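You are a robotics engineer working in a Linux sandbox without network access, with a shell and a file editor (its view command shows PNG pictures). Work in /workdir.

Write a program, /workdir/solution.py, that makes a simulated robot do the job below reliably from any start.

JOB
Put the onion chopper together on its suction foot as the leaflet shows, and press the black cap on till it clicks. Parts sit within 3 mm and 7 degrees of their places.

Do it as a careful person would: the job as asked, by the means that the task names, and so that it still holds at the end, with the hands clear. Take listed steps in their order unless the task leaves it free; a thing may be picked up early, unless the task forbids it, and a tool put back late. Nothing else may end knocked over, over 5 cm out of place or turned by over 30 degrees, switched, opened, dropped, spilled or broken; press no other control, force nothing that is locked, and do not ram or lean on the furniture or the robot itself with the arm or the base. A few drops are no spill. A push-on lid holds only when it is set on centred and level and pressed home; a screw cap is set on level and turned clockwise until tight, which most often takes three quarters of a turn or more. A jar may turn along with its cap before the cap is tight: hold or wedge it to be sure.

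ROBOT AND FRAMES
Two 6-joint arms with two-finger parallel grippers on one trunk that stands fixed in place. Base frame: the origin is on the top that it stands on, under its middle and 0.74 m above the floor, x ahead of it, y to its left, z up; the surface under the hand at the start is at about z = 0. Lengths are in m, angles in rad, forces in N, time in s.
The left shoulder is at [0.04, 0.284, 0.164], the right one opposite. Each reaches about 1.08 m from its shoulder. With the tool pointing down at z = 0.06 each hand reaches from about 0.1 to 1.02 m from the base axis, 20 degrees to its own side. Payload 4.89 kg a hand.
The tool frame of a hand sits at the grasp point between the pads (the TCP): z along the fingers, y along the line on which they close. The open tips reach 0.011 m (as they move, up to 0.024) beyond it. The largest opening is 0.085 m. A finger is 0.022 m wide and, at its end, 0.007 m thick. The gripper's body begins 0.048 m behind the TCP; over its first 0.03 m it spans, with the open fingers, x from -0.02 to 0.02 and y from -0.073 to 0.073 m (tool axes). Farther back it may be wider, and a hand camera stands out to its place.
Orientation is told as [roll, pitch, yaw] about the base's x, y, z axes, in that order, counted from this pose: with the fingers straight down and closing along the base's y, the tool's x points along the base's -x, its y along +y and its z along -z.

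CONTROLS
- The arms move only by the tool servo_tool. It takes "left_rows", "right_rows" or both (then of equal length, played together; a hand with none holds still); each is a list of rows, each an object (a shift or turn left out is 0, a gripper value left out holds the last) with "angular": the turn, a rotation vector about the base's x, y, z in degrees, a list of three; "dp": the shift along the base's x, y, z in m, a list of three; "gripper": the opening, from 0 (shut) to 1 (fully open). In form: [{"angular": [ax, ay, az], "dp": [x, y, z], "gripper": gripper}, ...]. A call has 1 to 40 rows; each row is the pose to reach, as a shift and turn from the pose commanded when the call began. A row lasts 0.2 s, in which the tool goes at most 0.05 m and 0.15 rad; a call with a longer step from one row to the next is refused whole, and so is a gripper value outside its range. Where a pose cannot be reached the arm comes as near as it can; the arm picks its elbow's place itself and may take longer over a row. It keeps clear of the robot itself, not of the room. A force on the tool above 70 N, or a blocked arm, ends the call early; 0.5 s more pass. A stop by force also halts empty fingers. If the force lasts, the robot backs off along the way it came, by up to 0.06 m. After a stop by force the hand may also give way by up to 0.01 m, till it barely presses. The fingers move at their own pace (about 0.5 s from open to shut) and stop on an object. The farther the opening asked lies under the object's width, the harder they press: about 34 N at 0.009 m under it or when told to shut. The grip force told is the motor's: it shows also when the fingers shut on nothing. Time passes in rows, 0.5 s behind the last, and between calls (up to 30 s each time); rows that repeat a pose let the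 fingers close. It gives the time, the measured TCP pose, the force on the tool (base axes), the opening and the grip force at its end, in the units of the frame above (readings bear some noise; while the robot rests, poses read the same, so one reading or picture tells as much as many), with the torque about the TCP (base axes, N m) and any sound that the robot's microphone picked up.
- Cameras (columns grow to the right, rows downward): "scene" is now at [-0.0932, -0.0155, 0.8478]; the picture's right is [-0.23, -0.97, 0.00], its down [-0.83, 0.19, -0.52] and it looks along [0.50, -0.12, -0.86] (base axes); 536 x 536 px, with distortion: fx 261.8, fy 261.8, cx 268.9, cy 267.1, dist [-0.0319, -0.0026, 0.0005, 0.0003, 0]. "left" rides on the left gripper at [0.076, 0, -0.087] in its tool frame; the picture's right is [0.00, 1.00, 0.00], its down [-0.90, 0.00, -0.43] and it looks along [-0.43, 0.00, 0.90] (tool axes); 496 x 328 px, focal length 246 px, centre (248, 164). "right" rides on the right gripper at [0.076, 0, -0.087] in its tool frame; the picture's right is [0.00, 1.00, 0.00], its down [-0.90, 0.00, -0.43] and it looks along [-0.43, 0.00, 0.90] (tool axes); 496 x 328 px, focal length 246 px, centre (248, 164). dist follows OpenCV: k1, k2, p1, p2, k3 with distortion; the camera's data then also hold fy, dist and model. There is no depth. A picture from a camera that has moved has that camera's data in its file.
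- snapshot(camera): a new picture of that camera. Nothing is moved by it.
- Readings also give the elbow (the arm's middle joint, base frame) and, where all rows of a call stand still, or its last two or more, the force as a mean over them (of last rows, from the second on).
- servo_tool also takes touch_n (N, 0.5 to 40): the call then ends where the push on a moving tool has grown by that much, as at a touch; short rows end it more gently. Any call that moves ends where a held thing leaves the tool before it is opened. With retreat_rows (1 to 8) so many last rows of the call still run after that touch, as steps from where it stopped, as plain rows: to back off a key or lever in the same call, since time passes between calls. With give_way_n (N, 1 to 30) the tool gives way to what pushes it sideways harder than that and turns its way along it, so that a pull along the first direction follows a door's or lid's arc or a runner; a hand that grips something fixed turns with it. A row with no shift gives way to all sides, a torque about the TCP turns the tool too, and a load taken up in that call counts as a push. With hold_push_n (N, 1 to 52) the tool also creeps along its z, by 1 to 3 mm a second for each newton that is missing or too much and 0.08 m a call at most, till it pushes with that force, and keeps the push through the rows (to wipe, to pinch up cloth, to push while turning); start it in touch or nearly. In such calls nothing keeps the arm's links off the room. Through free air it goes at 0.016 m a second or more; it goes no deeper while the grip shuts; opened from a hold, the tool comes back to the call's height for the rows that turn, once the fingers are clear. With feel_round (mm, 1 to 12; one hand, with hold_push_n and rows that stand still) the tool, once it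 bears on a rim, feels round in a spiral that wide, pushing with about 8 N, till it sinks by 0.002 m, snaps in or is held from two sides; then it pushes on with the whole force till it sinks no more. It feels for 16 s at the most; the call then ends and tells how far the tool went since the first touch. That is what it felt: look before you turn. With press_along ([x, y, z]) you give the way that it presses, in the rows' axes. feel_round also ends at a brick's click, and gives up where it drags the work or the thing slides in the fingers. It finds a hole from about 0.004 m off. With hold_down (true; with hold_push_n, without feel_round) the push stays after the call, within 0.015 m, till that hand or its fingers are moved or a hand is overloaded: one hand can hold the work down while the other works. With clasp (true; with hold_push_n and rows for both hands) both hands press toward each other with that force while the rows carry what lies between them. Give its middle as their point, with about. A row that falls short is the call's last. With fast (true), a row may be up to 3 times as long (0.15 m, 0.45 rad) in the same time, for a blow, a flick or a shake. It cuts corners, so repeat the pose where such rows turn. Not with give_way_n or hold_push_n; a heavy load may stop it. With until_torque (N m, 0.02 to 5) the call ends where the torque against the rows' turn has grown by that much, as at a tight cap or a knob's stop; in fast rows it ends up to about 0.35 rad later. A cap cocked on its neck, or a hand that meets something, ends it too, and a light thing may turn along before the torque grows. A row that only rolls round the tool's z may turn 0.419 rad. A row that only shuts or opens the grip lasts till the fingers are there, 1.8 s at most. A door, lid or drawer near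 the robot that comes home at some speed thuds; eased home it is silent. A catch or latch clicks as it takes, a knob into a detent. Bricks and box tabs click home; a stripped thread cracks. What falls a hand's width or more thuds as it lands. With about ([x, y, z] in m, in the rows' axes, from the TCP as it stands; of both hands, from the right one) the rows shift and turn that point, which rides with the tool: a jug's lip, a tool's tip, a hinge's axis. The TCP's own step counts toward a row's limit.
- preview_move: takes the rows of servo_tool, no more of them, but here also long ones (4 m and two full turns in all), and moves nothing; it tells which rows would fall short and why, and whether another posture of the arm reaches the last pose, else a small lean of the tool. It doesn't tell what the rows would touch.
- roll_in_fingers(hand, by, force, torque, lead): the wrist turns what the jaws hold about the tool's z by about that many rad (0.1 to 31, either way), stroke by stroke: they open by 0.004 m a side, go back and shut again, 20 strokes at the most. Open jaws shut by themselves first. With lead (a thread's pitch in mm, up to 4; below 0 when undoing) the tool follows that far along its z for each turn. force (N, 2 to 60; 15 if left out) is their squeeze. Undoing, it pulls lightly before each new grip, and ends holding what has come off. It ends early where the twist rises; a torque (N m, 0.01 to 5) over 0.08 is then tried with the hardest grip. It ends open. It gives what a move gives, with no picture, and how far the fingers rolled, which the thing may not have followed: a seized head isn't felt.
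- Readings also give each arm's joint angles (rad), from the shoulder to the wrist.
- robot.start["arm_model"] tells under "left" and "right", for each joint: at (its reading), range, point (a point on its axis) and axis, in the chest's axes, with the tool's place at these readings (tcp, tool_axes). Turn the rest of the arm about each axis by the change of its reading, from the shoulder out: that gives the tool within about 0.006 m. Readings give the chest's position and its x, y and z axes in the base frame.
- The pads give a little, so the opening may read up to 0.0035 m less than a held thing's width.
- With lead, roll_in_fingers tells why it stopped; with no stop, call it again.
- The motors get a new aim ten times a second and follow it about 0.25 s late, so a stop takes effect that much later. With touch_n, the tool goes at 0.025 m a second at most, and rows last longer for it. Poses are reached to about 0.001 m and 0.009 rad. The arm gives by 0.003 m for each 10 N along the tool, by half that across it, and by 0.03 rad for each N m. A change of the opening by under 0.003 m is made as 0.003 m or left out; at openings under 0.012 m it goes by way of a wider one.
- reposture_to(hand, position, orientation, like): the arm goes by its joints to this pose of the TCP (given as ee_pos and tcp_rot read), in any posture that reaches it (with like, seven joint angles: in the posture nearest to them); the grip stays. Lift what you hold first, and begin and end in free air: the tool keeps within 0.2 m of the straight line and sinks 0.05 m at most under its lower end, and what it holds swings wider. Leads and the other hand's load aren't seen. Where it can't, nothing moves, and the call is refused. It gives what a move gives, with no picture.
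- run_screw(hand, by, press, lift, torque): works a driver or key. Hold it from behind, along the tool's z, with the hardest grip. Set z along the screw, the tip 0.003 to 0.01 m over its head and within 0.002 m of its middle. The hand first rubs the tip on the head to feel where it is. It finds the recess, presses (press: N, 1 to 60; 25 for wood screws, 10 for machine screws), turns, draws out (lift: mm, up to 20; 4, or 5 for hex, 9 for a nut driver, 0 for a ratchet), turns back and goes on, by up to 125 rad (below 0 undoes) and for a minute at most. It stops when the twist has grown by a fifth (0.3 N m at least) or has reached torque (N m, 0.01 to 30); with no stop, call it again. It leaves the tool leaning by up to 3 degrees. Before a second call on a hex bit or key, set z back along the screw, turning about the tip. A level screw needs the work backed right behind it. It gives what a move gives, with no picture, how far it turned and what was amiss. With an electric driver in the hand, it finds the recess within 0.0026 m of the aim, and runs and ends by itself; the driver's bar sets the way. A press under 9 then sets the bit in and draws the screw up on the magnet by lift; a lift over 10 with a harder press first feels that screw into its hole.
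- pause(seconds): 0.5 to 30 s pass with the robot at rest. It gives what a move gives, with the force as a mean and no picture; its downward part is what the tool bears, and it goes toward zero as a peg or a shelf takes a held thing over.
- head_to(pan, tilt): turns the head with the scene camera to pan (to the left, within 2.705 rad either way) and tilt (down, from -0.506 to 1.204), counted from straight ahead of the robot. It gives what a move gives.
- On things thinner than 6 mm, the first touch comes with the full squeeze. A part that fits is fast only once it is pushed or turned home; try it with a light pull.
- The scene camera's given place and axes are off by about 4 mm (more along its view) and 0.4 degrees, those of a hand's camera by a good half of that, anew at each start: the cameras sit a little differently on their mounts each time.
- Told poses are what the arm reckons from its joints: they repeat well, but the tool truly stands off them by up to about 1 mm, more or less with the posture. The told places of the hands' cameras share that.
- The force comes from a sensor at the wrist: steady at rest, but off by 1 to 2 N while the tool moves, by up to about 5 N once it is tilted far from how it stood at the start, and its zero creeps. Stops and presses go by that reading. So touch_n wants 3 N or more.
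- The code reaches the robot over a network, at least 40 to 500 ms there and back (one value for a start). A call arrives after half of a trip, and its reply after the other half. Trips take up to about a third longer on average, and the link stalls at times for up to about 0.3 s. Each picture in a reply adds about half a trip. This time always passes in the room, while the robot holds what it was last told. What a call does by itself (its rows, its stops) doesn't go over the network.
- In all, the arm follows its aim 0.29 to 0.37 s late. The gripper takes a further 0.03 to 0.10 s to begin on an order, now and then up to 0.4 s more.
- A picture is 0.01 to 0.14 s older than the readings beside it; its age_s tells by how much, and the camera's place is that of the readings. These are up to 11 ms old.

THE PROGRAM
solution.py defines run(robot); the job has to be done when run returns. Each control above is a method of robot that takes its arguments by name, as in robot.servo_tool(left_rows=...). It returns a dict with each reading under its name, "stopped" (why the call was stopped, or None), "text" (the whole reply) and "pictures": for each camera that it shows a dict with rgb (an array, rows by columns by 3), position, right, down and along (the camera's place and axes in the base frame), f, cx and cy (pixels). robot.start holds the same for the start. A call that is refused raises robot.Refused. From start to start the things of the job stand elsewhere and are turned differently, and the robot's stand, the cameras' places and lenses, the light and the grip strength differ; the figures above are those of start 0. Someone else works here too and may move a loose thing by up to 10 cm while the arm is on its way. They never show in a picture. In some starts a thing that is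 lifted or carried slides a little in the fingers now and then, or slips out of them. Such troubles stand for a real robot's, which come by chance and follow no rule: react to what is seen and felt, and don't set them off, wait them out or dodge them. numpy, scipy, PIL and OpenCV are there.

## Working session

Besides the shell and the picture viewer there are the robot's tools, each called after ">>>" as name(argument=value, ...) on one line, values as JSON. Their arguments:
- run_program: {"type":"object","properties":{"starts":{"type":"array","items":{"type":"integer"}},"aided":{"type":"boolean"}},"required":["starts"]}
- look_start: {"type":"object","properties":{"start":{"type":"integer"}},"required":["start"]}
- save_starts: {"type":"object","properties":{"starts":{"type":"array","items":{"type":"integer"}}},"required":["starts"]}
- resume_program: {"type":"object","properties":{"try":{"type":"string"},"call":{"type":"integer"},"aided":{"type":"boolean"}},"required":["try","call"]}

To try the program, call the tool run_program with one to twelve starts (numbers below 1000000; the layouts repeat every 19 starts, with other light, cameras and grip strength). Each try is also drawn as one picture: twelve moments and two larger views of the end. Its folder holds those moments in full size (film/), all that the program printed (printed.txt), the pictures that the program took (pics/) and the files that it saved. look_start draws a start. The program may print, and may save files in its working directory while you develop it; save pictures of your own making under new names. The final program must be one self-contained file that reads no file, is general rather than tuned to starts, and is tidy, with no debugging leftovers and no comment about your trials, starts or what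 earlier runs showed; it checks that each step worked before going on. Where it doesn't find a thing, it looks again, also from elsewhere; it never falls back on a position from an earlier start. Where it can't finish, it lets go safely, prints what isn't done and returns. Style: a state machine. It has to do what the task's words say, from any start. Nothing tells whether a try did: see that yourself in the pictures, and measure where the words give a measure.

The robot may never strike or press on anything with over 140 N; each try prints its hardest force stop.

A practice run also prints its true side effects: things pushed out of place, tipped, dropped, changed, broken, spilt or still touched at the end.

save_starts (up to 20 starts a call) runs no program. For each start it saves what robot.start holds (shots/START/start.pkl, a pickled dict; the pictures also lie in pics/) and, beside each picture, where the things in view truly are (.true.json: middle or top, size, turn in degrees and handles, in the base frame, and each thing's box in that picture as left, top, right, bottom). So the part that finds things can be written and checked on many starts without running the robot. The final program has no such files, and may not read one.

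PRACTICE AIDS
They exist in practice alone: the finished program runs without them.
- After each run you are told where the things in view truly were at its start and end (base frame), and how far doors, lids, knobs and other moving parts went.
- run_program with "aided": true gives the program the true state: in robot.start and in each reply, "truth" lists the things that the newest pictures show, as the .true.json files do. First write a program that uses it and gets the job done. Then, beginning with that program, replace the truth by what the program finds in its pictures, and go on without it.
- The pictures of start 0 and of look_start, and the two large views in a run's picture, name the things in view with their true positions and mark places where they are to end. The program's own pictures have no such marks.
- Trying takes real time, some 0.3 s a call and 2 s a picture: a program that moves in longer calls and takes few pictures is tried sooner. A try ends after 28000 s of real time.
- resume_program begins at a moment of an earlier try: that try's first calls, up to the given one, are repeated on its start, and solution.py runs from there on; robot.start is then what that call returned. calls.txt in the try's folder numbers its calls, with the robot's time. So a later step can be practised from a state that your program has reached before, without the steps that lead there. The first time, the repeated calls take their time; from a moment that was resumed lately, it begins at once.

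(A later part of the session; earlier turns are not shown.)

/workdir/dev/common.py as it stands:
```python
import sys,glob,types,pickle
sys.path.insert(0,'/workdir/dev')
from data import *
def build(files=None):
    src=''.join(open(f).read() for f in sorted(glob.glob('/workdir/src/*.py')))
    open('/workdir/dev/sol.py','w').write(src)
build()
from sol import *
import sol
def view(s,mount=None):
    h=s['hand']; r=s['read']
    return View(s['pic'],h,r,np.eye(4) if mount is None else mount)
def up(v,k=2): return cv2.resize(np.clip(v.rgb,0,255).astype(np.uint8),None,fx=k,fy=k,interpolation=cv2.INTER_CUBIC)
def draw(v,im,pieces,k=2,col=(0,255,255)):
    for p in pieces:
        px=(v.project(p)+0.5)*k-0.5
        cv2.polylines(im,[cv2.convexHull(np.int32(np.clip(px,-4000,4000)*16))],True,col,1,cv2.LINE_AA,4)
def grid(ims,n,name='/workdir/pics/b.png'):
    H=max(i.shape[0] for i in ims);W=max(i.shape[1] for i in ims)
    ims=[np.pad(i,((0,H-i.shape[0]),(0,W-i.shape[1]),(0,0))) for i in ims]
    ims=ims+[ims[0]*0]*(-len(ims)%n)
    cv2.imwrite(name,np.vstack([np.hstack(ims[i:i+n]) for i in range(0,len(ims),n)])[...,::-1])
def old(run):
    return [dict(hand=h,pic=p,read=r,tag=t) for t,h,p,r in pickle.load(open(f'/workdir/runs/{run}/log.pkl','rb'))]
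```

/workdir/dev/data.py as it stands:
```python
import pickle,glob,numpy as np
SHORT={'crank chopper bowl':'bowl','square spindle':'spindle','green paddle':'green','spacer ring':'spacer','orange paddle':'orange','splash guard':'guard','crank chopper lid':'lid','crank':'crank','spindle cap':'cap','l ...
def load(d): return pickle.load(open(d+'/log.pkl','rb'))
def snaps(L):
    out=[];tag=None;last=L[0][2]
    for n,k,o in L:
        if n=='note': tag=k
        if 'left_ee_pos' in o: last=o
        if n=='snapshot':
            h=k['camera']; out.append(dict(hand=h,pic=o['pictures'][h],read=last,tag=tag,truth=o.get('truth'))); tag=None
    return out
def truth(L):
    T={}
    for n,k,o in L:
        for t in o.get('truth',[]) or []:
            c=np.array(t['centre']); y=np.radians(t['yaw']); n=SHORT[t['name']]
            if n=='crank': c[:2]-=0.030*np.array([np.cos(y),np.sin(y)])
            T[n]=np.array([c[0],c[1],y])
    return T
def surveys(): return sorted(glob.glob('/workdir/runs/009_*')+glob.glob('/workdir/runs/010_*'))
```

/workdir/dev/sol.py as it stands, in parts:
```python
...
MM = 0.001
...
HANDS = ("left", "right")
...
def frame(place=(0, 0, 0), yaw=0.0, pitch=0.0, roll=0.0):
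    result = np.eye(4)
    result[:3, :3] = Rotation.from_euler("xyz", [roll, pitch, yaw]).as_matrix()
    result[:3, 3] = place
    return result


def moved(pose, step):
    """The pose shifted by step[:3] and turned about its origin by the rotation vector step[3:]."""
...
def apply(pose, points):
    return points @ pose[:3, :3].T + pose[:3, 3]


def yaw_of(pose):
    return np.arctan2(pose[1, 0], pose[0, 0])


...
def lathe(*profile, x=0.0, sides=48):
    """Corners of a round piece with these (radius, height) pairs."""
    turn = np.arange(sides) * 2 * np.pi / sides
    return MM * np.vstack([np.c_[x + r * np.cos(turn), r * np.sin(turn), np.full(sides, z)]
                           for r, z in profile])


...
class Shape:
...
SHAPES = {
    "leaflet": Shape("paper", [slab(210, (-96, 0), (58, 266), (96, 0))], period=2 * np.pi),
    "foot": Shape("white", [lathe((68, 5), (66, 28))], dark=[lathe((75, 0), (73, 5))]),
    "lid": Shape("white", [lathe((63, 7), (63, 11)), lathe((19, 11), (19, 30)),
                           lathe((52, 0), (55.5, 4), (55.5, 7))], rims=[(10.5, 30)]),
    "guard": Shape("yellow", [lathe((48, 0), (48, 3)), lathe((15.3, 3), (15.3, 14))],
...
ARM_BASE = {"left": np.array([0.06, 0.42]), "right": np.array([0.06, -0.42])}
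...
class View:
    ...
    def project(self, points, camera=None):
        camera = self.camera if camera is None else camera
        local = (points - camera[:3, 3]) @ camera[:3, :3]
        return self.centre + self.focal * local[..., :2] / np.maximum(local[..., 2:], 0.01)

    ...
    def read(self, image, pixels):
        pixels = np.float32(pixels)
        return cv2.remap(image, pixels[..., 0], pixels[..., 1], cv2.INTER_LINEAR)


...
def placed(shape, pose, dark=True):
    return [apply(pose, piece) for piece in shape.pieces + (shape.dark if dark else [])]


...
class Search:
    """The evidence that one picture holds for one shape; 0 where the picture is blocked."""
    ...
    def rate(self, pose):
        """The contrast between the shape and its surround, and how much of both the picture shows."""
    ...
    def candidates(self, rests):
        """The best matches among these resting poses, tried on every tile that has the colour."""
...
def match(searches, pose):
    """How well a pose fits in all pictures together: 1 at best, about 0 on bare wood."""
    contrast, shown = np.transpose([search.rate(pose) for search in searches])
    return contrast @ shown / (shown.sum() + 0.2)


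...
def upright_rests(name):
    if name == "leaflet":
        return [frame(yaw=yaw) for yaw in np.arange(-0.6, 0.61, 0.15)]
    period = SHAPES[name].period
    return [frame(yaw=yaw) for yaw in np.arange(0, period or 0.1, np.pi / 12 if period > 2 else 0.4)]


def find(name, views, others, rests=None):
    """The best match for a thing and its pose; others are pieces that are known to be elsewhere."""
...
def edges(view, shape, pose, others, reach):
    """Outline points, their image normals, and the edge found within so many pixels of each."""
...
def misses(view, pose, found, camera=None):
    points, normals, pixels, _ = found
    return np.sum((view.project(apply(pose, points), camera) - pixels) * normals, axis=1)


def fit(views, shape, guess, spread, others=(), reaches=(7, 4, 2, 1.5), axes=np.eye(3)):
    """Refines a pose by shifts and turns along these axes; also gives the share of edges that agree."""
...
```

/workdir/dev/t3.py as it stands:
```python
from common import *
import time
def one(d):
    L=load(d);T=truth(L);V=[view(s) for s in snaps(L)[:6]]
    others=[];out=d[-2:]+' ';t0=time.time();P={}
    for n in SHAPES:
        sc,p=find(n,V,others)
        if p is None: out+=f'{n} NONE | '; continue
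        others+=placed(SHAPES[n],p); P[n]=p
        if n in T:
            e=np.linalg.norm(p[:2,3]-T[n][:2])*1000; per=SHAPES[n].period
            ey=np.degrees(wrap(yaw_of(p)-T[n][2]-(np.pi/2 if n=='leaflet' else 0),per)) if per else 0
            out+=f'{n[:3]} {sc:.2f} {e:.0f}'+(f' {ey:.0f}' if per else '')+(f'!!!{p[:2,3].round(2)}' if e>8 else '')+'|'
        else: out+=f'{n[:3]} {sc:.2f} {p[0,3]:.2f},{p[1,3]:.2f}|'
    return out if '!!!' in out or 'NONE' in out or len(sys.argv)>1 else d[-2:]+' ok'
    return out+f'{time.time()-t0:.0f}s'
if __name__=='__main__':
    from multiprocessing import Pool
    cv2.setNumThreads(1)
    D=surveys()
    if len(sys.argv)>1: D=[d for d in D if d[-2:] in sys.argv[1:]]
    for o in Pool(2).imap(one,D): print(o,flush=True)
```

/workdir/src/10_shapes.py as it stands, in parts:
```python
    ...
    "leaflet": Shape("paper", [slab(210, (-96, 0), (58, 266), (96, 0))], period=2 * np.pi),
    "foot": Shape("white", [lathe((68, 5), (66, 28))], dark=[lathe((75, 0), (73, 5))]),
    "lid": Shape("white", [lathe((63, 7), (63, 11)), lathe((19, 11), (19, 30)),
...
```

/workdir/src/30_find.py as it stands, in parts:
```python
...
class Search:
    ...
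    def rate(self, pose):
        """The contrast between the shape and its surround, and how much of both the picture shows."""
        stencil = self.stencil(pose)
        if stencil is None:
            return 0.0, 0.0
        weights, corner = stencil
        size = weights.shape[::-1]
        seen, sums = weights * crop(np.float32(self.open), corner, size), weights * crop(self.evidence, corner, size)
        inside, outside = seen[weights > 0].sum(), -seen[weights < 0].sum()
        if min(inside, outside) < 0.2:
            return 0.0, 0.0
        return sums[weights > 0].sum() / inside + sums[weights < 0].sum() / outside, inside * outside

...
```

View /workdir/pics/b.png

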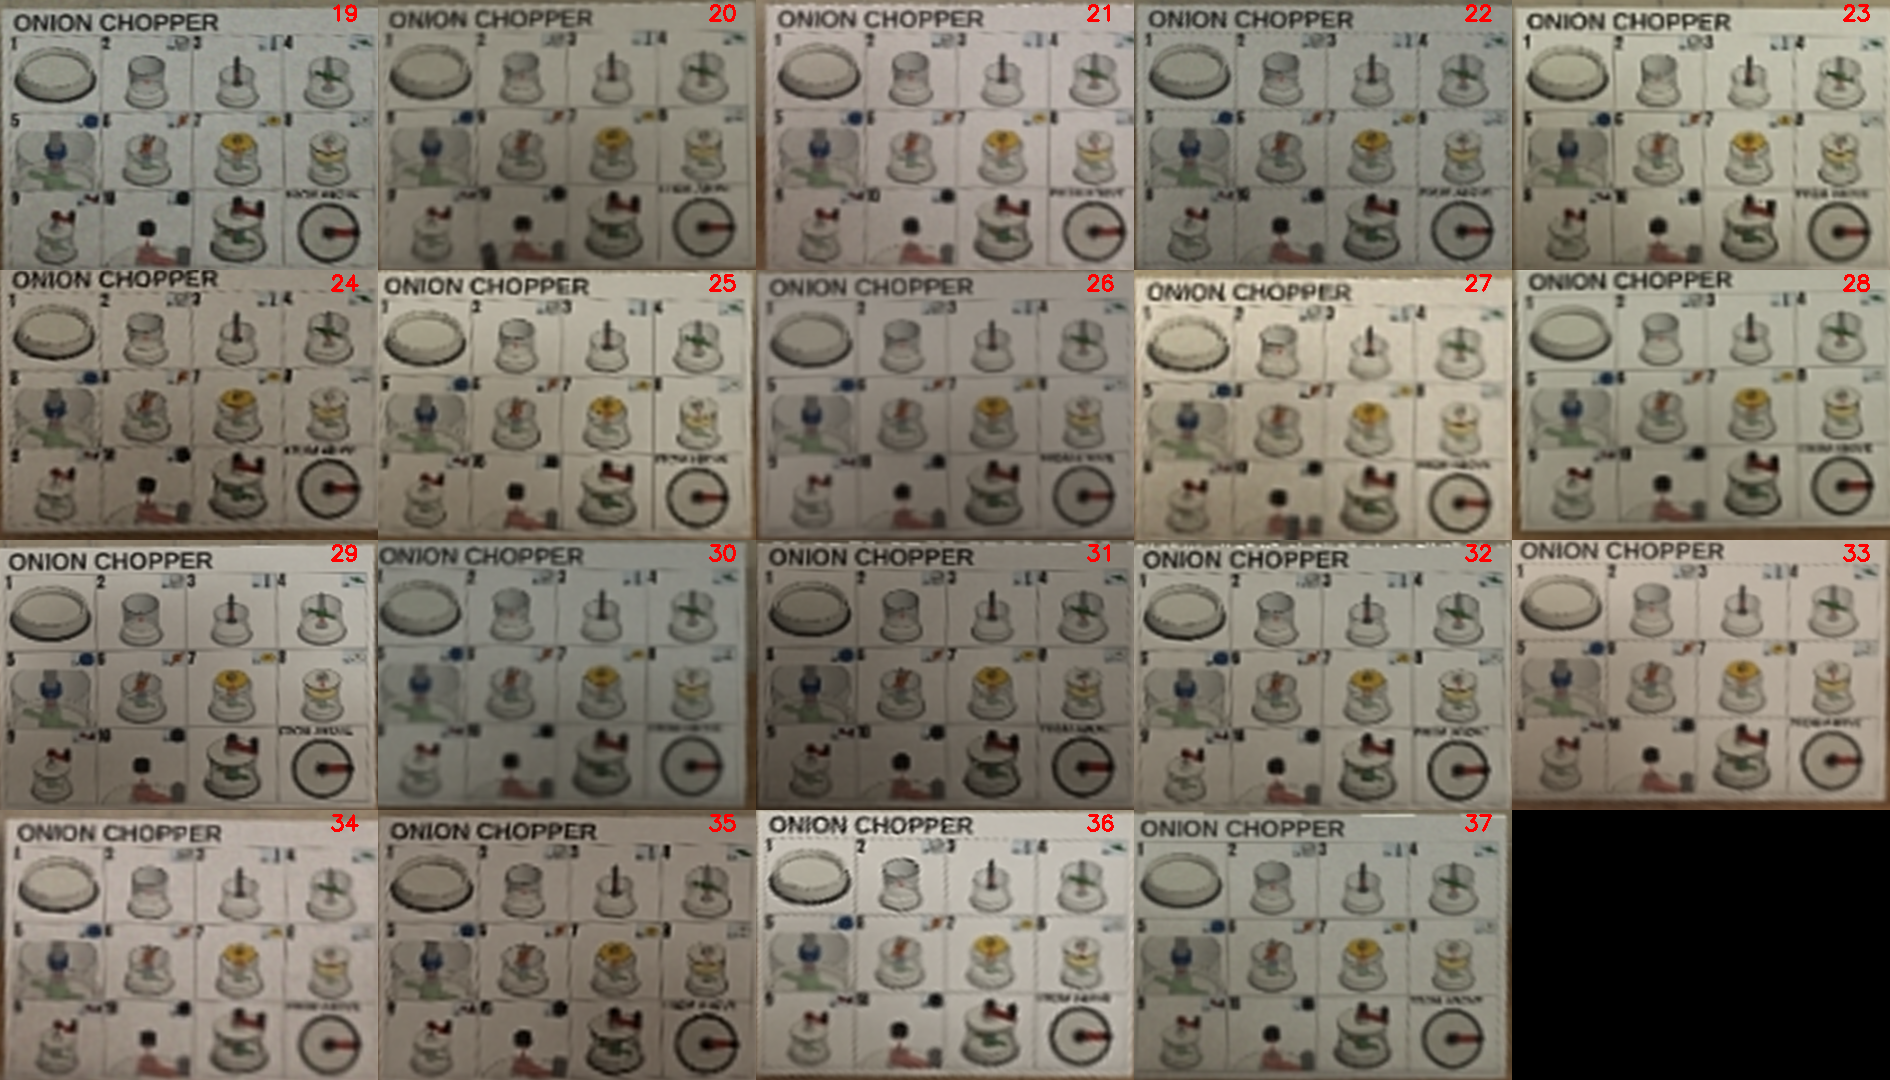

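```bash
cd /workdir; cat > dev/t4.py <<'EOF'
from common import *
L=load('runs/011_start7'); S=snaps(L)
print([(s['hand'],s['tag']['tag'] if s['tag'] else None) for s in S])
ims=[]
F=frame((0.3711,-0.0494,0))
for s in S:
    if s['tag'] and s['tag']['tag']=='cal' and s['hand']=='left':
        v=view(s); c=v.project(np.array([0.3711,-0.0494,0.02])).astype(int)
        im=up(v,3)[max(0,c[1]*3-260):c[1]*3+260,c[0]*3-260:c[0]*3+260]; ims.append(im)
grid(ims[:6],3)
EOF
python3 dev/t4.py
```

```text
[('left', 'survey'), ('left', 'cal'), ('left', 'cal'), ('left', 'cal'), ('left', 'cal'), ('left', 'cal'), ('left', 'cal'), ('left', 'cal'), ('left', 'cal'), ('left', 'crank chopper bowl'), ('left', 'crank chopper bowl'), ('left', 'square spindle'), ('left', 'square spindle'), ('left', 'green paddle'), ('left', 'green paddle'), ('left', 'spacer ring'), ('left', 'spacer ring'), ('left', 'orange paddle'), ('left', 'orange paddle'), ('left', 'mast'), ('right', 'cal'), ('right', 'cal'), ('right', 'cal'), ('right', 'cal'), ('right', 'cal'), ('right', 'cal'), ('right', 'cal'), ('right', 'cal'), ('right', 'splash guard'), ('right', 'splash guard'), ('right', 'crank chopper lid'), ('right', 'crank chopper lid'), ('right', 'crank'), ('right', 'crank'), ('right', 'spindle cap'), ('right', 'spindle cap'), ('scene', None)]
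```

View /workdir/pics/b.png

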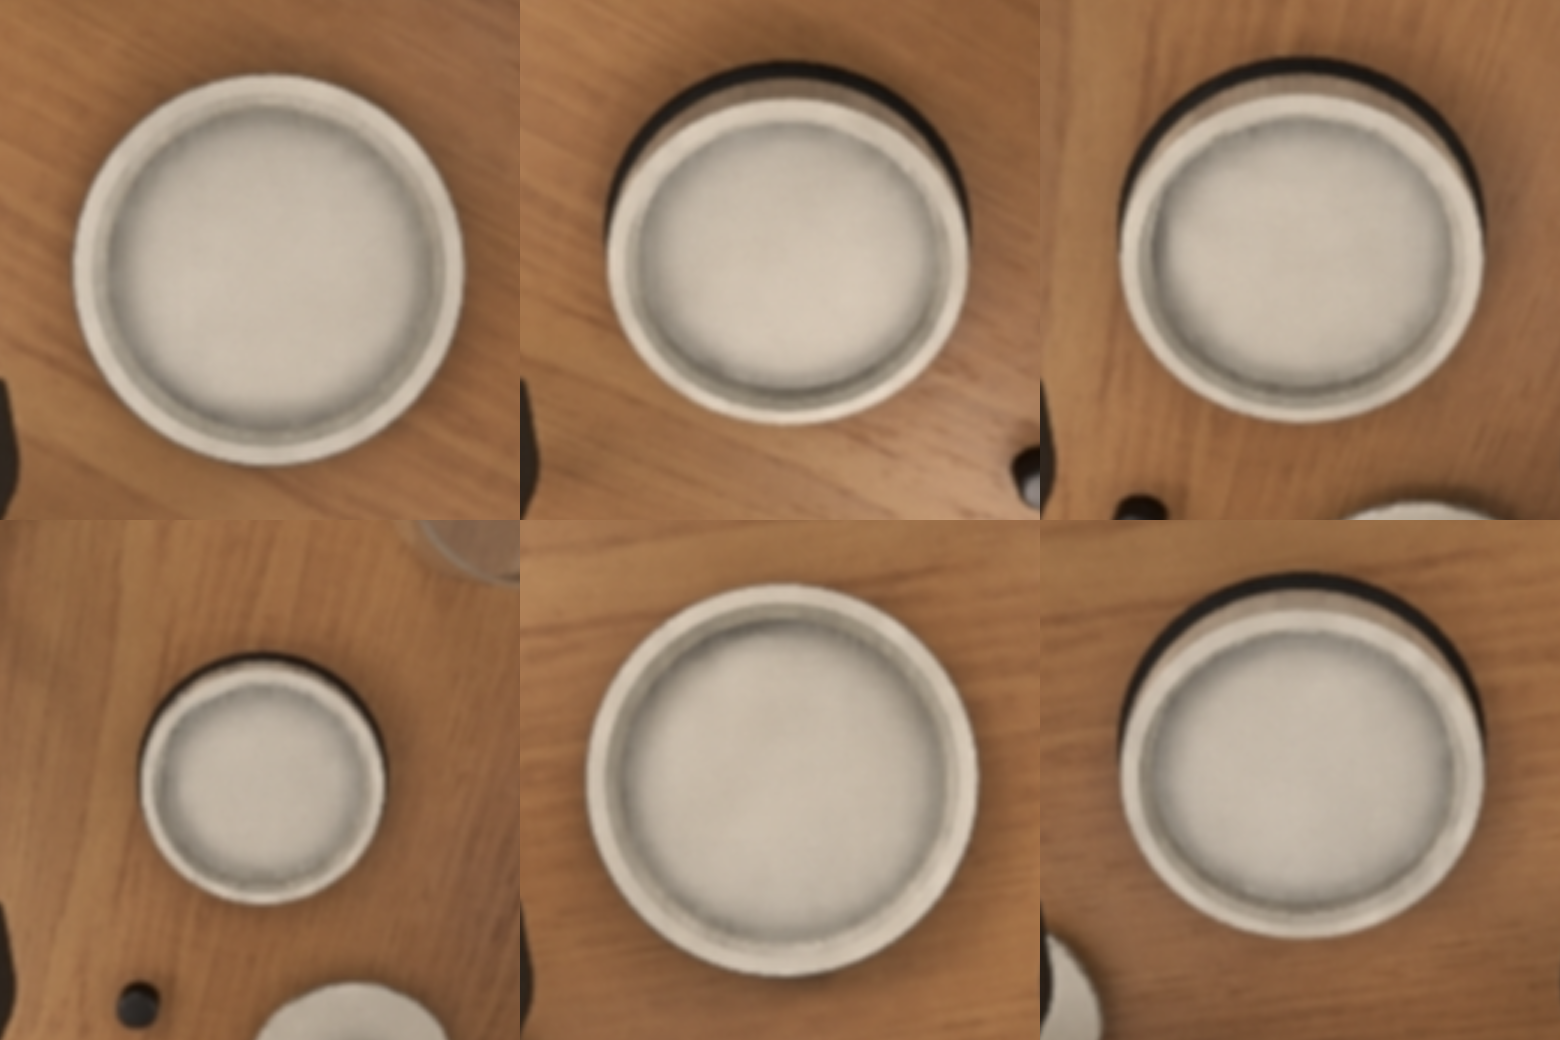

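```bash
cd /workdir; cat > dev/t5.py <<'EOF'
from common import *
from scipy.optimize import least_squares
sets=[]
for st in (7,14):
    L=load(f'runs/011_start{st}'); S=snaps(L)
    v=view(S[0]); lea=find('leaflet',[v],[])[1]; sc,F=find('foot',[v],placed(SHAPES['leaflet'],lea))
    for h in HANDS:
        sets.append(([view(s) for s in S if s['tag'] and s['tag']['tag']=='cal' and s['hand']==h],F))
def shape(d): return Shape('white',[lathe((d[0]+1,6),(d[0],d[1]),sides=96)],dark=[lathe((d[2],d[3]),(d[2]-2,d[3]+2),sides=96)],rims=[])
ang=np.arange(120)*np.pi/60
def circ(F,xy,r,z): return np.c_[F[0,3]+xy[0]+r*MM*np.cos(ang),F[1,3]+xy[1]+r*MM*np.sin(ang),np.full(120,z*MM)]
def edge(v,px,reach):
    al=np.roll(px,-1,0)-np.roll(px,1,0); n=np.c_[al[:,1],-al[:,0]]; n/=np.linalg.norm(n,axis=1,keepdims=True); n*=np.sign(np.sum(n*(px-px.mean(0))))
    off=np.arange(-reach-1,reach+1.01,0.25); lines=px[:,None]+off[:,None]*n[:,None]
    prof=v.read(v.rgb,lines); return n,off[2:-2],prof[:,4:]-prof[:,:-4]
x=np.r_[66,28,75,0,np.zeros(32)]
for reach in (8,4,2,2):
    obs=[]
    for i,(V,F) in enumerate(sets):
        u=x[4+8*i:12+8*i]
        for v in V:
            v.mount=moved(np.eye(4),u[:6])
            top=v.project(circ(F,u[6:],x[0],x[1]))
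            for k,(r,z) in enumerate([(x[0],x[1]),(x[2],x[3])]):
                px=v.project(circ(F,u[6:],r,z)); n,off,g=edge(v,px,reach)
                s=(-g if k==0 else g).mean(2); j=s[:,1:-1].argmax(1)+1; a,b,c=[s[np.arange(120),j+q] for q in (-1,0,1)]
                o=off[j]+0.25*np.clip(0.5*(c-a)/np.maximum(2*b-a-c,1e-6),-1,1)
                ok=(b>4)&(v.read(np.float32(v.clear),px[None])[0]>0.9)
                if k==1: ok&=np.array([cv2.pointPolygonTest(np.float32(top),tuple(map(float,p)),True)<-4 for p in px])
                obs.append((i,v,k,ok,n,px+o[:,None]*n))
    def res(x,sep=False):
        out=[]
        for i,v,k,ok,n,f in obs:
            u=x[4+8*i:12+8*i]; px=v.project(circ(sets[i][1],u[6:],x[2*k],x[2*k+1]),v.told@moved(np.eye(4),u[:6]))
            out.append(np.sum((px-f)*n,1)[ok])
        if sep: return out
        pri=[x[4+8*i:10+8*i]/np.array([0.003]*3+[0.004]*3) for i in range(4)]
        return np.concatenate(out+pri)
    x=least_squares(res,x,loss='soft_l1',f_scale=0.3,x_scale=np.r_[np.ones(4),np.full(32,0.001)]).x
    print(reach,x[:4].round(2),np.std(res(x)))
for i in range(4): print((x[4+8*i:12+8*i]*1000).round(2))
R=res(x,True)
for (i,v,k,ok,n,f),r in zip(obs,R):
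    if len(r)>10 and i in(0,3):
        A=np.c_[n[ok],np.ones(len(r))]; print(i,k,len(r),np.linalg.lstsq(A,r,rcond=None)[0].round(2) if k==0 else r.mean().round(2),r.std().round(2))
pickle.dump([(moved(np.eye(4),x[4+8*i:10+8*i]),moved(sets[i][1],[*x[10+8*i:12+8*i],0])) for i in range(4)],open('dev/cal011.pkl','wb'))
EOF
python3 dev/t5.py
```

```text
8 [65.7  26.71 72.77 -0.36] 1.1938104583469682
4 [65.44 27.41 72.69 -0.7 ] 0.8855557789581502
2 [65.3  27.72 72.65 -0.67] 0.5018460679987712
2 [65.29 27.72 72.65 -0.63] 0.4910076634539922
[-1.82 -0.34 -5.39  1.14  1.71 -0.04 -1.71 -1.12]
[-2.16 -1.43 -4.3  -0.36  3.15 -0.64 -1.85 -0.36]
[ 0.1   0.36 -3.4   0.7   0.77  0.1  -1.05  0.42]
[-0.19 -1.4  -6.86 -3.34 -2.53  0.42 -0.77  1.77]
0 0 120 [ 0.02 -0.03  0.14] 0.18
0 0 120 [ 0.02  0.15 -0.2 ] 0.54
0 1 50 0.04 0.17
0 0 120 [ 0.05  0.28 -0.22] 0.67
0 1 50 -0.07 0.13
0 0 120 [ 0.1   0.64 -0.38] 0.71
0 1 39 0.4 0.15
0 0 120 [ 0.1  -0.15  0.05] 0.21
0 0 120 [-0.03  0.17 -0.23] 0.71
0 1 50 0.02 0.15
0 0 120 [ 0.02  0.38 -0.21] 0.71
0 1 50 -0.14 0.21
0 0 120 [-0.21 -0.11  0.04] 0.24
3 0 120 [0.14 0.   0.07] 0.21
3 0 120 [-0.   -0.02 -0.12] 0.58
3 1 50 0.09 0.17
3 0 120 [-0.16  0.03 -0.07] 0.43
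3 1 50 0.04 0.18
3 0 120 [-0.05  0.52 -0.11] 0.64
3 1 39 0.32 0.15
3 0 120 [-0.25  0.05  0.01] 0.26
3 0 120 [-0.19  0.01 -0.1 ] 0.46
3 1 50 0.03 0.18
3 0 120 [-0.    0.21 -0.22] 0.6
3 1 50 -0.07 0.15
3 0 120 [ 0.26  0.21 -0.04] 0.29
```

```bash
cd /workdir; python3 - <<'EOF'
import re
s=open('dev/t5.py').read()
s=s.replace("                obs.append((i,v,k","                if k==0:\n                    low=v.project(circ(F,u[6:],x[2],x[3])); ok&=np.array([cv2.pointPolygonTest(np.float32(low),tuple(map(float,p)),True)<-0.5 for p in px])\n                obs.append((i,v,k")
s=s.replace("np.zeros(32)]","np.zeros(34)]").replace("np.full(32,0.001)]","np.full(32,0.001),1,1]")
s=s.replace("out.append(np.sum((px-f)*n,1)[ok])","out.append(np.sum((px-f)*n,1)[ok]+x[36+k])")
s=s.replace("print(reach,x[:4].round(2),","print(reach,x[:4].round(2),x[36:].round(2),")
open('dev/t5.py','w').write(s)
EOF
python3 dev/t5.py
```

```text
8 [64.88 26.44 71.43 -1.83] [-0.54  0.36] 0.1955018231187335
4 [63.59 27.54 71.95 -0.22] [ 0.54 -0.42] 0.2178049865883907
2 [64.44 26.73 71.51 -1.23] [-0.15  0.19] 0.19047305309320295
2 [63.3  27.39 72.11 -0.3 ] [ 0.78 -0.52] 0.19850164275175813
[-1.88 -0.24 -0.92  1.59  1.94  0.37 -1.69 -1.15]
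[-1.87 -1.87  0.05 -1.41  2.2  -0.18 -1.85 -0.36]
[ 0.05  0.38  1.22  0.64  0.91  0.28 -1.04  0.38]
[-0.33 -2.29 -2.4  -6.05 -2.17  0.06 -0.74  1.72]
0 0 21 [ 0.74  0.2  -0.72] 0.16
0 0 64 [ 0.03 -0.01 -0.03] 0.16
0 1 50 0.08 0.18
0 0 64 [-0.02  0.13 -0.04] 0.17
0 1 49 -0.02 0.14
0 0 44 [-0.01  0.23 -0.19] 0.16
0 1 38 0.02 0.16
0 0 64 [-0.1  -0.03 -0.02] 0.18
0 1 49 0.09 0.16
0 0 64 [ 0.14  0.14 -0.04] 0.19
0 1 50 -0.05 0.19
0 0 30 [ 0.05 -0.06 -0.23] 0.16
3 0 63 [ 0.08  0.11 -0.11] 0.16
3 1 49 0.06 0.18
3 0 63 [-0.1   0.03  0.01] 0.2
3 1 49 0.03 0.17
3 0 44 [-0.05  0.16 -0.04] 0.2
3 1 38 0.03 0.15
3 0 63 [-0.09  0.06 -0.07] 0.18
3 1 49 0.02 0.15
3 0 64 [-0.01  0.   -0.01] 0.17
3 1 50 -0.09 0.16
```

```bash
cd /workdir; cat > dev/t6.py <<'EOF'
from common import *
for d in surveys():
    if d[-2:] not in ('19','22','28','30','25'): continue
    L=load(d);T=truth(L);V=[view(s) for s in snaps(L)[:6]]
    x,y,yaw=T['leaflet']; P=frame((x,y,0),yaw+np.pi/2)
    S=[Search(v,SHAPES['leaflet'],[]) for v in V]
    print(d[-2:],T['leaflet'].round(2),match(S,P),np.round([s.rate(P) for s in S],2).tolist())
    sc,p=find('leaflet',V,[]); print('   ',sc,p[:2,3].round(2),np.round([s.rate(p) for s in S],2).tolist())
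    print('   ',[[ (tuple(c[:2,3].round(2)),round(match(S,c),2)) for c in s.candidates(upright_rests('leaflet'))][:2] for s in S][3:5])
EOF
OMP_NUM_THREADS=1 python3 dev/t6.py | sed 's/np.float64//g'
```

```text
19 [ 0.7  -0.23 -1.59] 0.19526984141344209 [[0.0, 0.0], [0.0, 0.0], [0.0, 0.0], [0.0, 0.0], [0.86, 0.06], [0.0, 0.0]]
    0.31083461181873273 [ 0.69 -0.23] [[0.0, 0.0], [0.61, 0.05], [0.0, 0.0], [0.64, 0.06], [0.68, 0.07], [0.0, 0.0]]
    [[(((0.7), (-0.23)), (0.2)), (((0.7), (-0.23)), (0.2))], [(((0.69), (-0.23)), (0.21)), (((0.69), (-0.23)), (0.21))]]
22 [ 0.69 -0.02 -1.55] 0.19627661065692661 [[0.0, 0.0], [0.81, 0.06], [0.0, 0.0], [0.0, 0.0], [0.0, 0.0], [0.0, 0.0]]
    0.24387327628287334 [ 0.67 -0.03] [[0.0, 0.0], [0.61, 0.08], [0.0, 0.0], [0.0, 0.0], [0.62, 0.05], [0.0, 0.0]]
    [[(((0.42), (-0.02)), (0.12)), (((0.68), (-0.03)), (0.19))], [(((0.69), (-0.0)), (0.14)), (((0.69), (-0.11)), (0.21))]]
25 [ 0.64 -0.08 -1.52] 0.5160085282970499 [[0.0, 0.0], [0.87, 0.15], [0.0, 0.0], [0.85, 0.06], [0.91, 0.07], [0.0, 0.0]]
    0.5210982003312468 [ 0.64 -0.08] [[0.0, 0.0], [0.91, 0.15], [0.0, 0.0], [0.81, 0.06], [0.9, 0.07], [0.0, 0.0]]
    [[(((0.64), (-0.08)), (0.42)), (((0.64), (-0.08)), (0.41))], [(((0.63), (-0.08)), (0.41)), (((0.63), (-0.08)), (0.42))]]
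28 [ 0.67 -0.05 -1.61] 0.24990868517801085 [[0.0, 0.0], [0.82, 0.09], [0.0, 0.0], [0.0, 0.0], [0.0, 0.0], [0.0, 0.0]]
    0.30739646253840985 [ 0.67 -0.11] [[0.0, 0.0], [0.45, 0.1], [0.0, 0.0], [0.56, 0.05], [0.81, 0.07], [0.0, 0.0]]
    [[(((0.67), (-0.06)), (0.22)), (((0.34), (-0.22)), (0.18))], [(((0.67), (0.0)), (0.26)), (((0.67), (-0.12)), (0.29))]]
30 [ 0.68  0.05 -1.52] 0.22591372079902283 [[0.0, 0.0], [0.0, 0.0], [0.0, 0.0], [0.0, 0.0], [0.88, 0.07], [0.0, 0.0]]
    0.2697271058435738 [0.68 0.11] [[0.0, 0.0], [0.88, 0.06], [0.0, 0.0], [0.0, 0.0], [0.51, 0.08], [0.0, 0.0]]
    [[(((0.4), (-0.13)), (0.12)), (((0.38), (-0.1)), (0.06))], [(((0.67), (0.05)), (0.2)), (((0.68), (0.05)), (0.2))]]
```

```bash
cd /workdir; sed -i 's/if min(inside, outside) < 0.2:/if min(inside, outside) < 0.03:/' src/30_find.py
python3 - <<'EOF'
s=open('/workdir/src/10_shapes.py').read()
s=s.replace('''Shape("white", [lathe((68, 5), (66, 28))], dark=[lathe((75, 0), (73, 5))])''','''Shape("white", [lathe((65, 5), (64, 27))], dark=[lathe((72, 0), (69, 5))])''')
open('/workdir/src/10_shapes.py','w').write(s)
EOF
time OMP_NUM_THREADS=1 python3 dev/t3.py
```

```text
19 ok
20 ok
21 ok
22 ok
23 ok
24 ok
25 ok
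26 ok
27 ok
28 ok
29 ok
30 ok
31 ok
32 ok
33 ok
34 ok
35 ok
36 ok
37 ok
real	2m4.323s
user	3m51.835s
sys	0m4.019s
```

```bash
cd /workdir; cat > dev/t7.py <<'EOF'
from common import *
C=pickle.load(open('dev/cal011.pkl','rb'))
ims=[]
for i,st in enumerate((7,14)):
    L=load(f'runs/011_start{st}'); S=snaps(L); T=truth(L)
    for full,n in SHORT.items():
        ss=[s for s in S if s['tag'] and s['tag']['tag']==full]
        if not ss: continue
        V=[view(s,C[2*i+(s['hand']=='right')][0]) for s in ss]
        t={}
        for tt in ss[-1]['truth']: t[SHORT[tt['name']]]=tt
        c=np.array(t[n]['centre']); y=np.radians(t[n]['yaw'])
        if n=='crank': c[:2]-=0.030*np.array([np.cos(y),np.sin(y)])
        g=frame((c[0]+0.002,c[1]-0.002,0),y+0.04)
        others=[p for m,q in T.items() if m not in (n,'leaflet') for p in placed(SHAPES[m],frame((q[0],q[1],0),q[2]))]
        out=f'{st} {n:8s}'
        for W in (V[:1],V[1:],V):
            p,a=fit(W,SHAPES[n],g,[.01,.01,0,0,0,0.2*(SHAPES[n].period>0)],others)
            out+=f' | {(p[:2,3]-c[:2])[0]*1000:5.1f} {(p[:2,3]-c[:2])[1]*1000:5.1f} {np.degrees(yaw_of(p)-y):5.1f} a={a:.2f}'
        print(out)
        if st==7 and n in ('bowl','spindle','crank','cap','green','guard'):
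          for v in V:
            im=up(v,4); pts,nr,fd,w=edges(v,SHAPES[n],p,others,2)
            for q in v.project(apply(p,pts)): cv2.circle(im,tuple(np.int32((q+0.5)*4-0.5)),1,(0,255,255),-1)
            px=v.project(np.vstack(placed(SHAPES[n],p))); a=np.int32(np.maximum(px.min(0)-10,0)*4); b=np.int32((px.max(0)+10)*4)
            im=im[a[1]:b[1],a[0]:b[0]]; k=460/max(im.shape[:2]); ims.append(cv2.resize(im,None,fx=k,fy=k,interpolation=cv2.INTER_AREA if k<1 else cv2.INTER_CUBIC))
grid(ims,4)
EOF
OMP_NUM_THREADS=1 python3 dev/t7.py
```

```text
7 bowl     |  -1.4  -0.1   2.3 a=0.79 |  -1.4  -0.9   2.3 a=0.72 |  -1.5  -0.4   2.3 a=0.65
7 spindle  |  -0.3  -0.3  -3.8 a=0.88 |  -0.6  -1.2  -0.9 a=0.97 |  -0.3  -0.9  -5.6 a=0.82
7 green    |  -0.9   0.1  -0.1 a=0.87 |  -0.9  -1.3  -0.3 a=0.85 |  -0.9  -0.9  -0.2 a=0.74
7 spacer   |  -1.0  -0.9   2.3 a=0.74 |  -0.1  -1.8   2.3 a=0.84 |  -0.5  -1.3   2.3 a=0.59
7 orange   |  -1.9  -1.3   0.1 a=0.75 |  -1.3  -2.3   0.1 a=0.77 |  -1.7  -1.6   0.2 a=0.67
7 guard    |  -1.3   0.2   2.3 a=0.93 |  -1.5  -0.0   2.3 a=0.91 |  -1.4   0.1   2.3 a=0.92
7 lid      |  -1.4   0.3   2.3 a=0.95 |  -1.4  -0.2   2.3 a=0.93 |  -1.4   0.0   2.3 a=0.94
7 crank    |  -0.7   0.1   0.5 a=0.72 |  -1.0  -0.5  -0.5 a=0.74 |  -1.0  -0.2   0.2 a=0.72
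7 cap      |   0.0  -0.7   2.3 a=0.36 |  -1.4  -0.7   2.3 a=0.74 |  -1.3   0.3   2.3 a=0.76
14 bowl     |  -1.0  -0.8   2.3 a=0.89 |  -1.0  -1.2   2.3 a=0.78 |  -1.0  -1.0   2.3 a=0.80
14 spindle  |  -0.7  -0.5   0.1 a=0.97 |  -0.8  -0.9   0.5 a=0.95 |  -0.7  -0.7   0.7 a=0.95
14 green    |  -0.3  -0.4  -1.0 a=0.79 |  -0.8  -0.6  -0.5 a=0.93 |  -0.7  -0.5  -0.4 a=0.83
14 spacer   |  -0.5  -0.1   2.3 a=0.98 |  -0.6  -0.4   2.3 a=0.97 |  -0.5  -0.2   2.3 a=0.98
14 orange   |   2.1  -1.8   2.1 a=0.07 |  -0.3  -1.2  -0.8 a=0.76 |  -0.3  -1.2  -0.8 a=0.39
14 lid      |  -1.5   0.5   2.3 a=1.00 |  -1.4  -0.0   2.3 a=0.97 |  -1.5   0.2   2.3 a=0.95
14 crank    |  -1.0   1.2   0.3 a=0.60 |  -0.4   0.2   0.4 a=0.78 |  -0.4   0.9   0.1 a=0.61
14 cap      |   1.0   0.1   2.3 a=0.46 |  -1.2  -0.1   2.3 a=0.82 |  -1.5   0.8   2.3 a=0.78
```

View /workdir/pics/b.png

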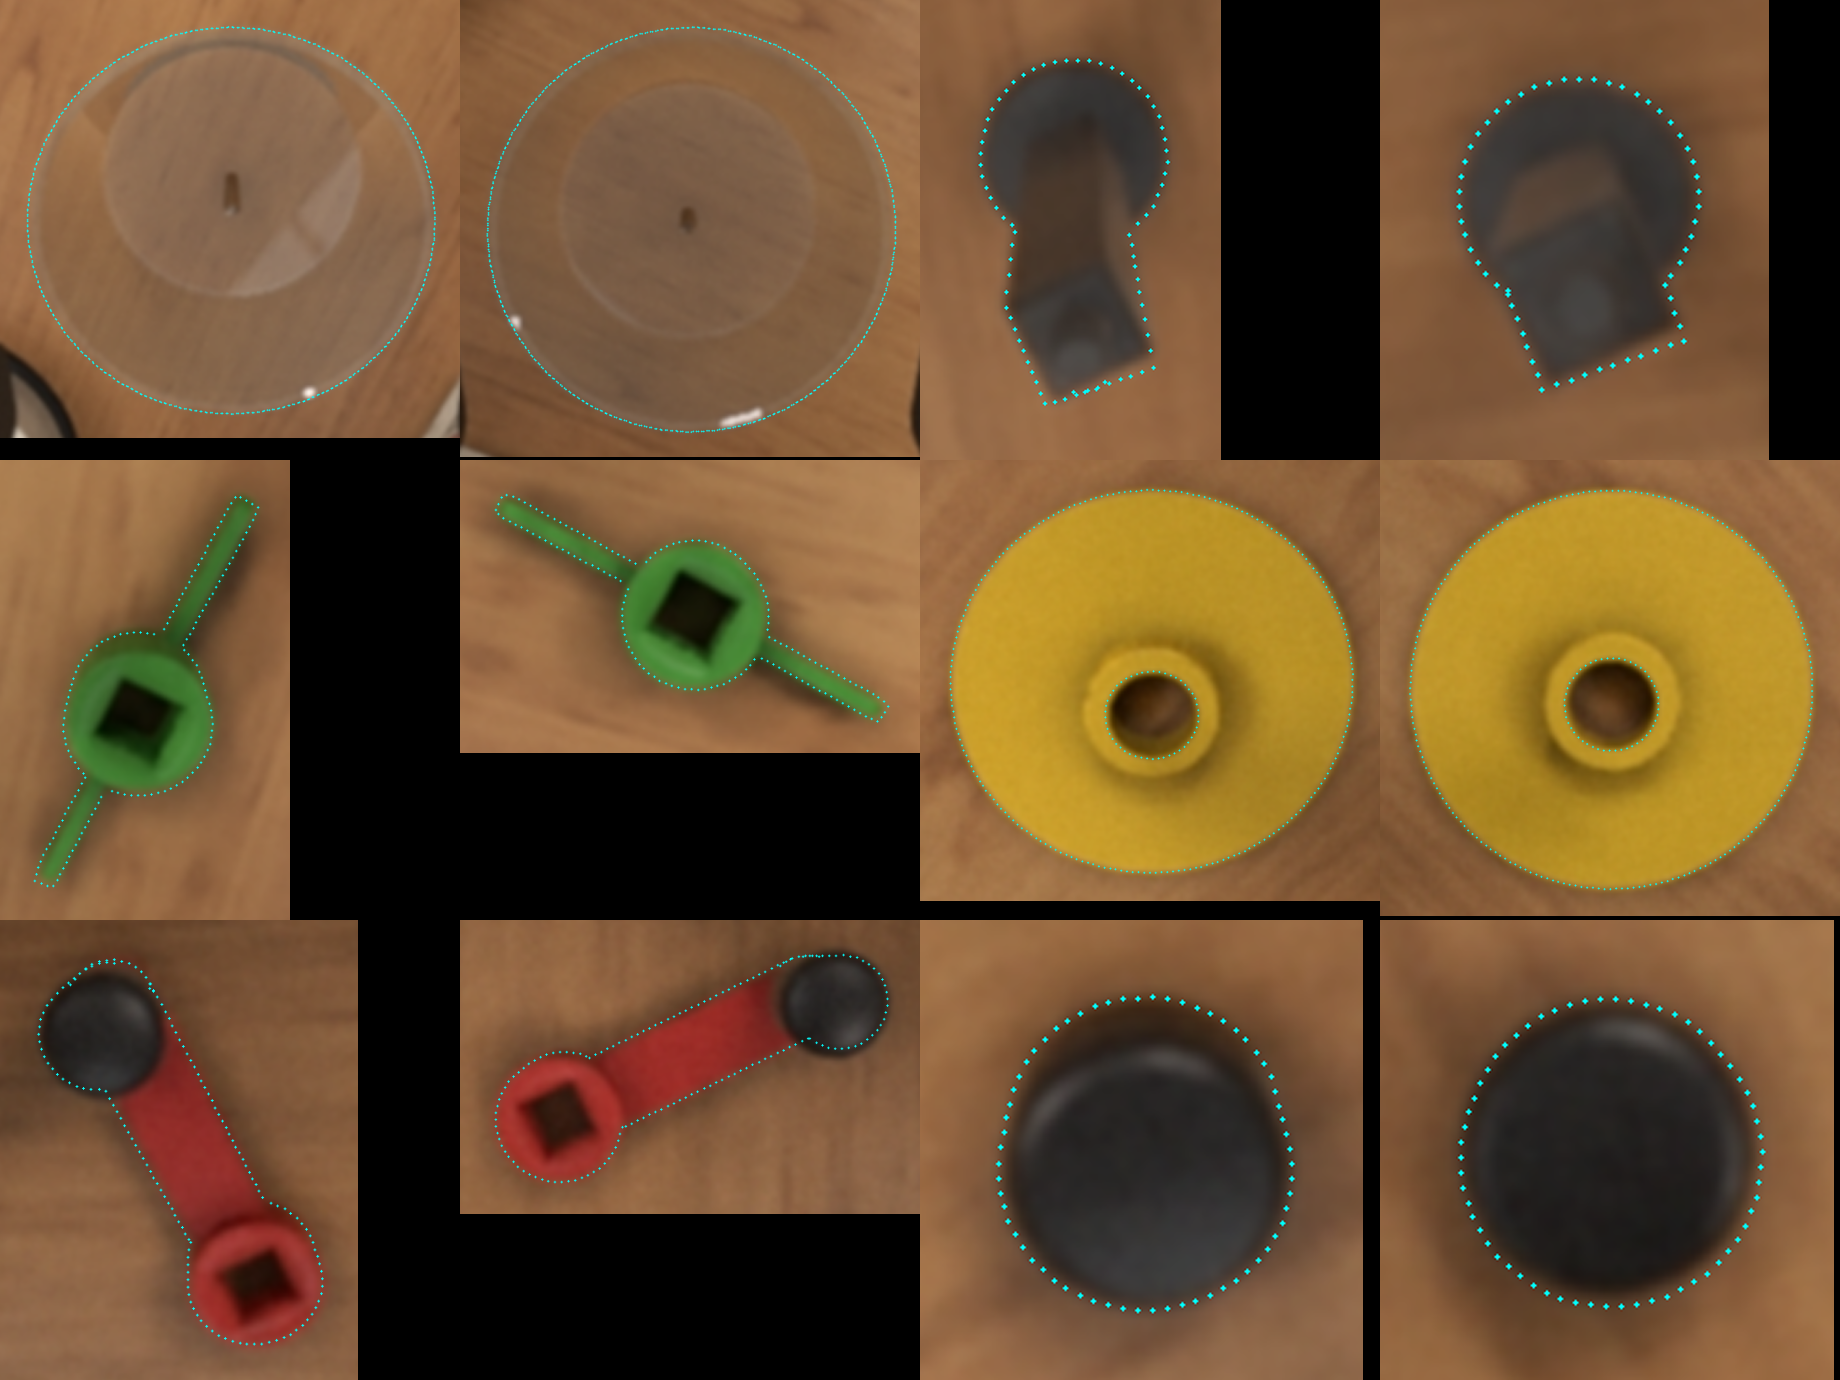

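```bash
cd /workdir; cat > dev/t8.py <<'EOF'
from common import *
C=pickle.load(open('dev/cal011.pkl','rb'))
for gam in (1,2.2):
  for i,st in enumerate((7,14)):
    L=load(f'runs/011_start{st}'); S=snaps(L); T=truth(L); out=f'{gam} {st} '
    for full,n in SHORT.items():
        ss=[s for s in S if s['tag'] and s['tag']['tag']==full][1:]
        if not ss: continue
        V=[view(s,C[2*i+(s['hand']=='right')][0]) for s in ss]
        for v,s in zip(V,ss): v.rgb=cv2.GaussianBlur(np.float32(255*(s['pic']['rgb']/255)**gam),(0,0),0.6)*(1 if gam==1 else 1.5)
        t={}
        for tt in ss[-1]['truth']: t[SHORT[tt['name']]]=tt
        c=np.array(t[n]['centre']); y=np.radians(t[n]['yaw'])
        if n=='crank': c[:2]-=0.030*np.array([np.cos(y),np.sin(y)])
        g=frame((c[0],c[1],0),y)
        p,a=fit(V,SHAPES[n],g,[.01,.01,0,0,0,0.2*(SHAPES[n].period>0)],[])
        f=edges(V[0],SHAPES[n],p,[],2); m=misses(V[0],p,f)
        out+=f'|{n} {np.median(m):.2f} {1.48*np.median(abs(m-np.median(m))):.2f} '
    print(out)
EOF
OMP_NUM_THREADS=1 python3 dev/t8.py; python3 - <<'EOF'
import sys; sys.path.insert(0,'/workdir/dev')
from data import *
L=load('/workdir/runs/011_start7')
for t in L[0][2]['truth']: print(t)
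EOF
```

```text
1 7 |bowl 0.46 0.35 |spindle 0.29 0.31 |green 0.38 0.25 |spacer 0.58 0.17 |orange 0.32 0.32 |guard 0.03 0.11 |lid 0.12 0.18 |crank 0.13 0.55 |cap 0.48 0.46 
1 14 |bowl 0.19 0.34 |spindle 0.16 0.11 |green 0.23 0.25 |spacer 0.40 0.24 |orange 0.38 0.58 |lid 0.05 0.25 |crank 0.10 0.57 |cap 0.44 0.28 
2.2 7 |bowl 0.44 0.44 |spindle 0.15 0.31 |green 0.40 0.27 |spacer 0.39 0.17 |orange 0.45 0.46 |guard 0.18 0.16 |lid 0.38 0.19 |crank 0.25 0.75 |cap 0.31 0.20 
2.2 14 |bowl 1.00 0.86 |spindle 0.08 0.10 |green 0.31 0.32 |spacer 0.29 0.17 |orange 0.35 0.64 |lid 0.23 0.23 |crank 0.21 0.53 |cap 0.29 0.24 
{'name': 'crank chopper bowl', 'centre': [0.448, 0.134, 0.04], 'size': [0.12, 0.12, 0.08], 'yaw': -143.0, 'tilt': 0, 'foot_top_z': [0.0, 0.08]}
{'name': 'square spindle', 'centre': [0.183, 0.033, 0.062], 'size': [0.036, 0.036, 0.124], 'yaw': -163.0, 'tilt': 0, 'foot_top_z': [0.0, 0.124]}
{'name': 'green paddle', 'centre': [0.272, 0.15, 0.01], 'size': [0.093, 0.029, 0.02], 'yaw': -102.0, 'tilt': 0, 'foot_top_z': [0.0, 0.02]}
{'name': 'spacer ring', 'centre': [0.372, 0.405, 0.007], 'size': [0.031, 0.031, 0.014], 'yaw': -87.0, 'tilt': 0, 'foot_top_z': [0.0, 0.014]}
{'name': 'orange paddle', 'centre': [0.419, 0.315, 0.01], 'size': [0.093, 0.029, 0.02], 'yaw': 105.0, 'tilt': 0, 'foot_top_z': [0.0, 0.02]}
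{'name': 'splash guard', 'centre': [0.619, -0.302, 0.007], 'size': [0.096, 0.096, 0.014], 'yaw': 18.0, 'tilt': 0, 'foot_top_z': [0.0, 0.014]}
{'name': 'crank chopper lid', 'centre': [0.465, -0.219, 0.015], 'size': [0.126, 0.126, 0.03], 'yaw': 79.0, 'tilt': 0, 'foot_top_z': [0.0, 0.03]}
{'name': 'crank', 'centre': [0.158, -0.145, 0.022], 'size': [0.089, 0.029, 0.044], 'yaw': -155.0, 'tilt': 0, 'foot_top_z': [0.0, 0.044]}
{'name': 'spindle cap', 'centre': [0.328, -0.202, 0.008], 'size': [0.026, 0.026, 0.016], 'yaw': -87.0, 'tilt': 0, 'foot_top_z': [0.0, 0.016]}
{'name': 'leaflet', 'centre': [0.678, 0.014, 0.133], 'size': [0.42, 0.193, 0.265], 'yaw': -89.0, 'tilt': 0, 'foot_top_z': [0.0, 0.265]}
```

```bash
cd /workdir; python3 - <<'EOF'
import sys; sys.path.insert(0,'/workdir/dev')
from data import *
import cv2
ims=[]
col=dict(bowl=(200,200,200),spindle=(0,0,0),green=(0,160,0),spacer=(255,0,0),orange=(0,128,255),guard=(0,220,220),lid=(150,150,150),crank=(0,0,255),cap=(90,0,90))
rad=dict(bowl=60,spindle=18,green=14,spacer=15,orange=14,guard=48,lid=63,crank=14,cap=13)
from common import *
for d in surveys():
    L=load(d);T=truth(L); im=np.full((270,380,3),255,np.uint8)
    P=lambda p:(int(190-p[1]*280),int(240-p[0]*280))
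    V=[view(s) for s in snaps(L)[:6]]
    x,y,yaw=T['leaflet']; lp=frame((x,y,0),yaw+np.pi/2)
    cv2.polylines(im,[cv2.convexHull(np.int32([P(p) for p in placed(SHAPES['leaflet'],lp)[0]]))],True,(0,0,0))
    F=find('foot',[V[1],V[4]],placed(SHAPES['leaflet'],lp)+placed(SHAPES['lid'],frame((*T['lid'][:2],0))))[1]; cv2.circle(im,P(F[:3,3]),20,(0,0,0),2)
    for b in ARM_BASE.values(): cv2.circle(im,P(b),22,(200,150,100),-1); cv2.circle(im,P(b),int(0.245*280),(200,150,100),1)
    cv2.circle(im,P((0,0)),14,(100,100,100),-1)
    for n in col:
        t=T[n]; cv2.circle(im,P(t),int(rad[n]*0.28),col[n],-1); u=np.array([np.cos(t[2]),np.sin(t[2])])
        if n in('green','orange'): cv2.line(im,P(t[:2]-0.046*u),P(t[:2]+0.046*u),col[n],2)
        if n=='crank': cv2.line(im,P(t[:2]),P(t[:2]+0.07*u),col[n],4)
    cv2.putText(im,str(int(d[-2:])-19),(5,20),0,0.7,(0,0,0),2); cv2.rectangle(im,(0,0),(379,269),(0,0,0)); ims.append(im[...,::-1])
grid(ims,5)
m=L[0][2]['arm_model']['left']; print(m)
EOF
```

```text
{'at': [-0.02304, 0.1789, 0.0, 1.5783, 1.75755, 1.57115, -0.02234], 'range': [[-2.96706, 2.96706], [-1.65806, 1.95477], [0.0, 0.0], [0.03491, 2.86234], [-1.15192, 4.76475], [-2.96706, 2.96706], [-3.05433, 3.05433]], 'point': [[0.06, 0.42, 0.0], [0.0632, 0.282, 0.0], [0.0632, 0.282, 0.0], [0.1357, 0.4147, 0.4183], [0.5209, 0.4236, 0.3457], [0.5238, 0.2967, 0.3457], [0.6238, 0.299, 0.2457]], 'axis': [[0.0, 0.0, -1.0], [-0.023, 0.9997, 0.0], [0.0, 0.0, 0.0], [-0.023, 0.9997, 0.0], [0.023, -0.9997, 0.0], [0.9997, 0.023, 0.0004], [-0.0004, -0.0004, 1.0]], 'slides': [False, False, False, False, False, False, False], 'tcp': [0.6239, 0.299, 0.1037], 'tool_axes': [[-1.0, -0.0007, -0.0004], [-0.0007, 1.0, 0.0004], [0.0004, 0.0004, -1.0]]}
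```

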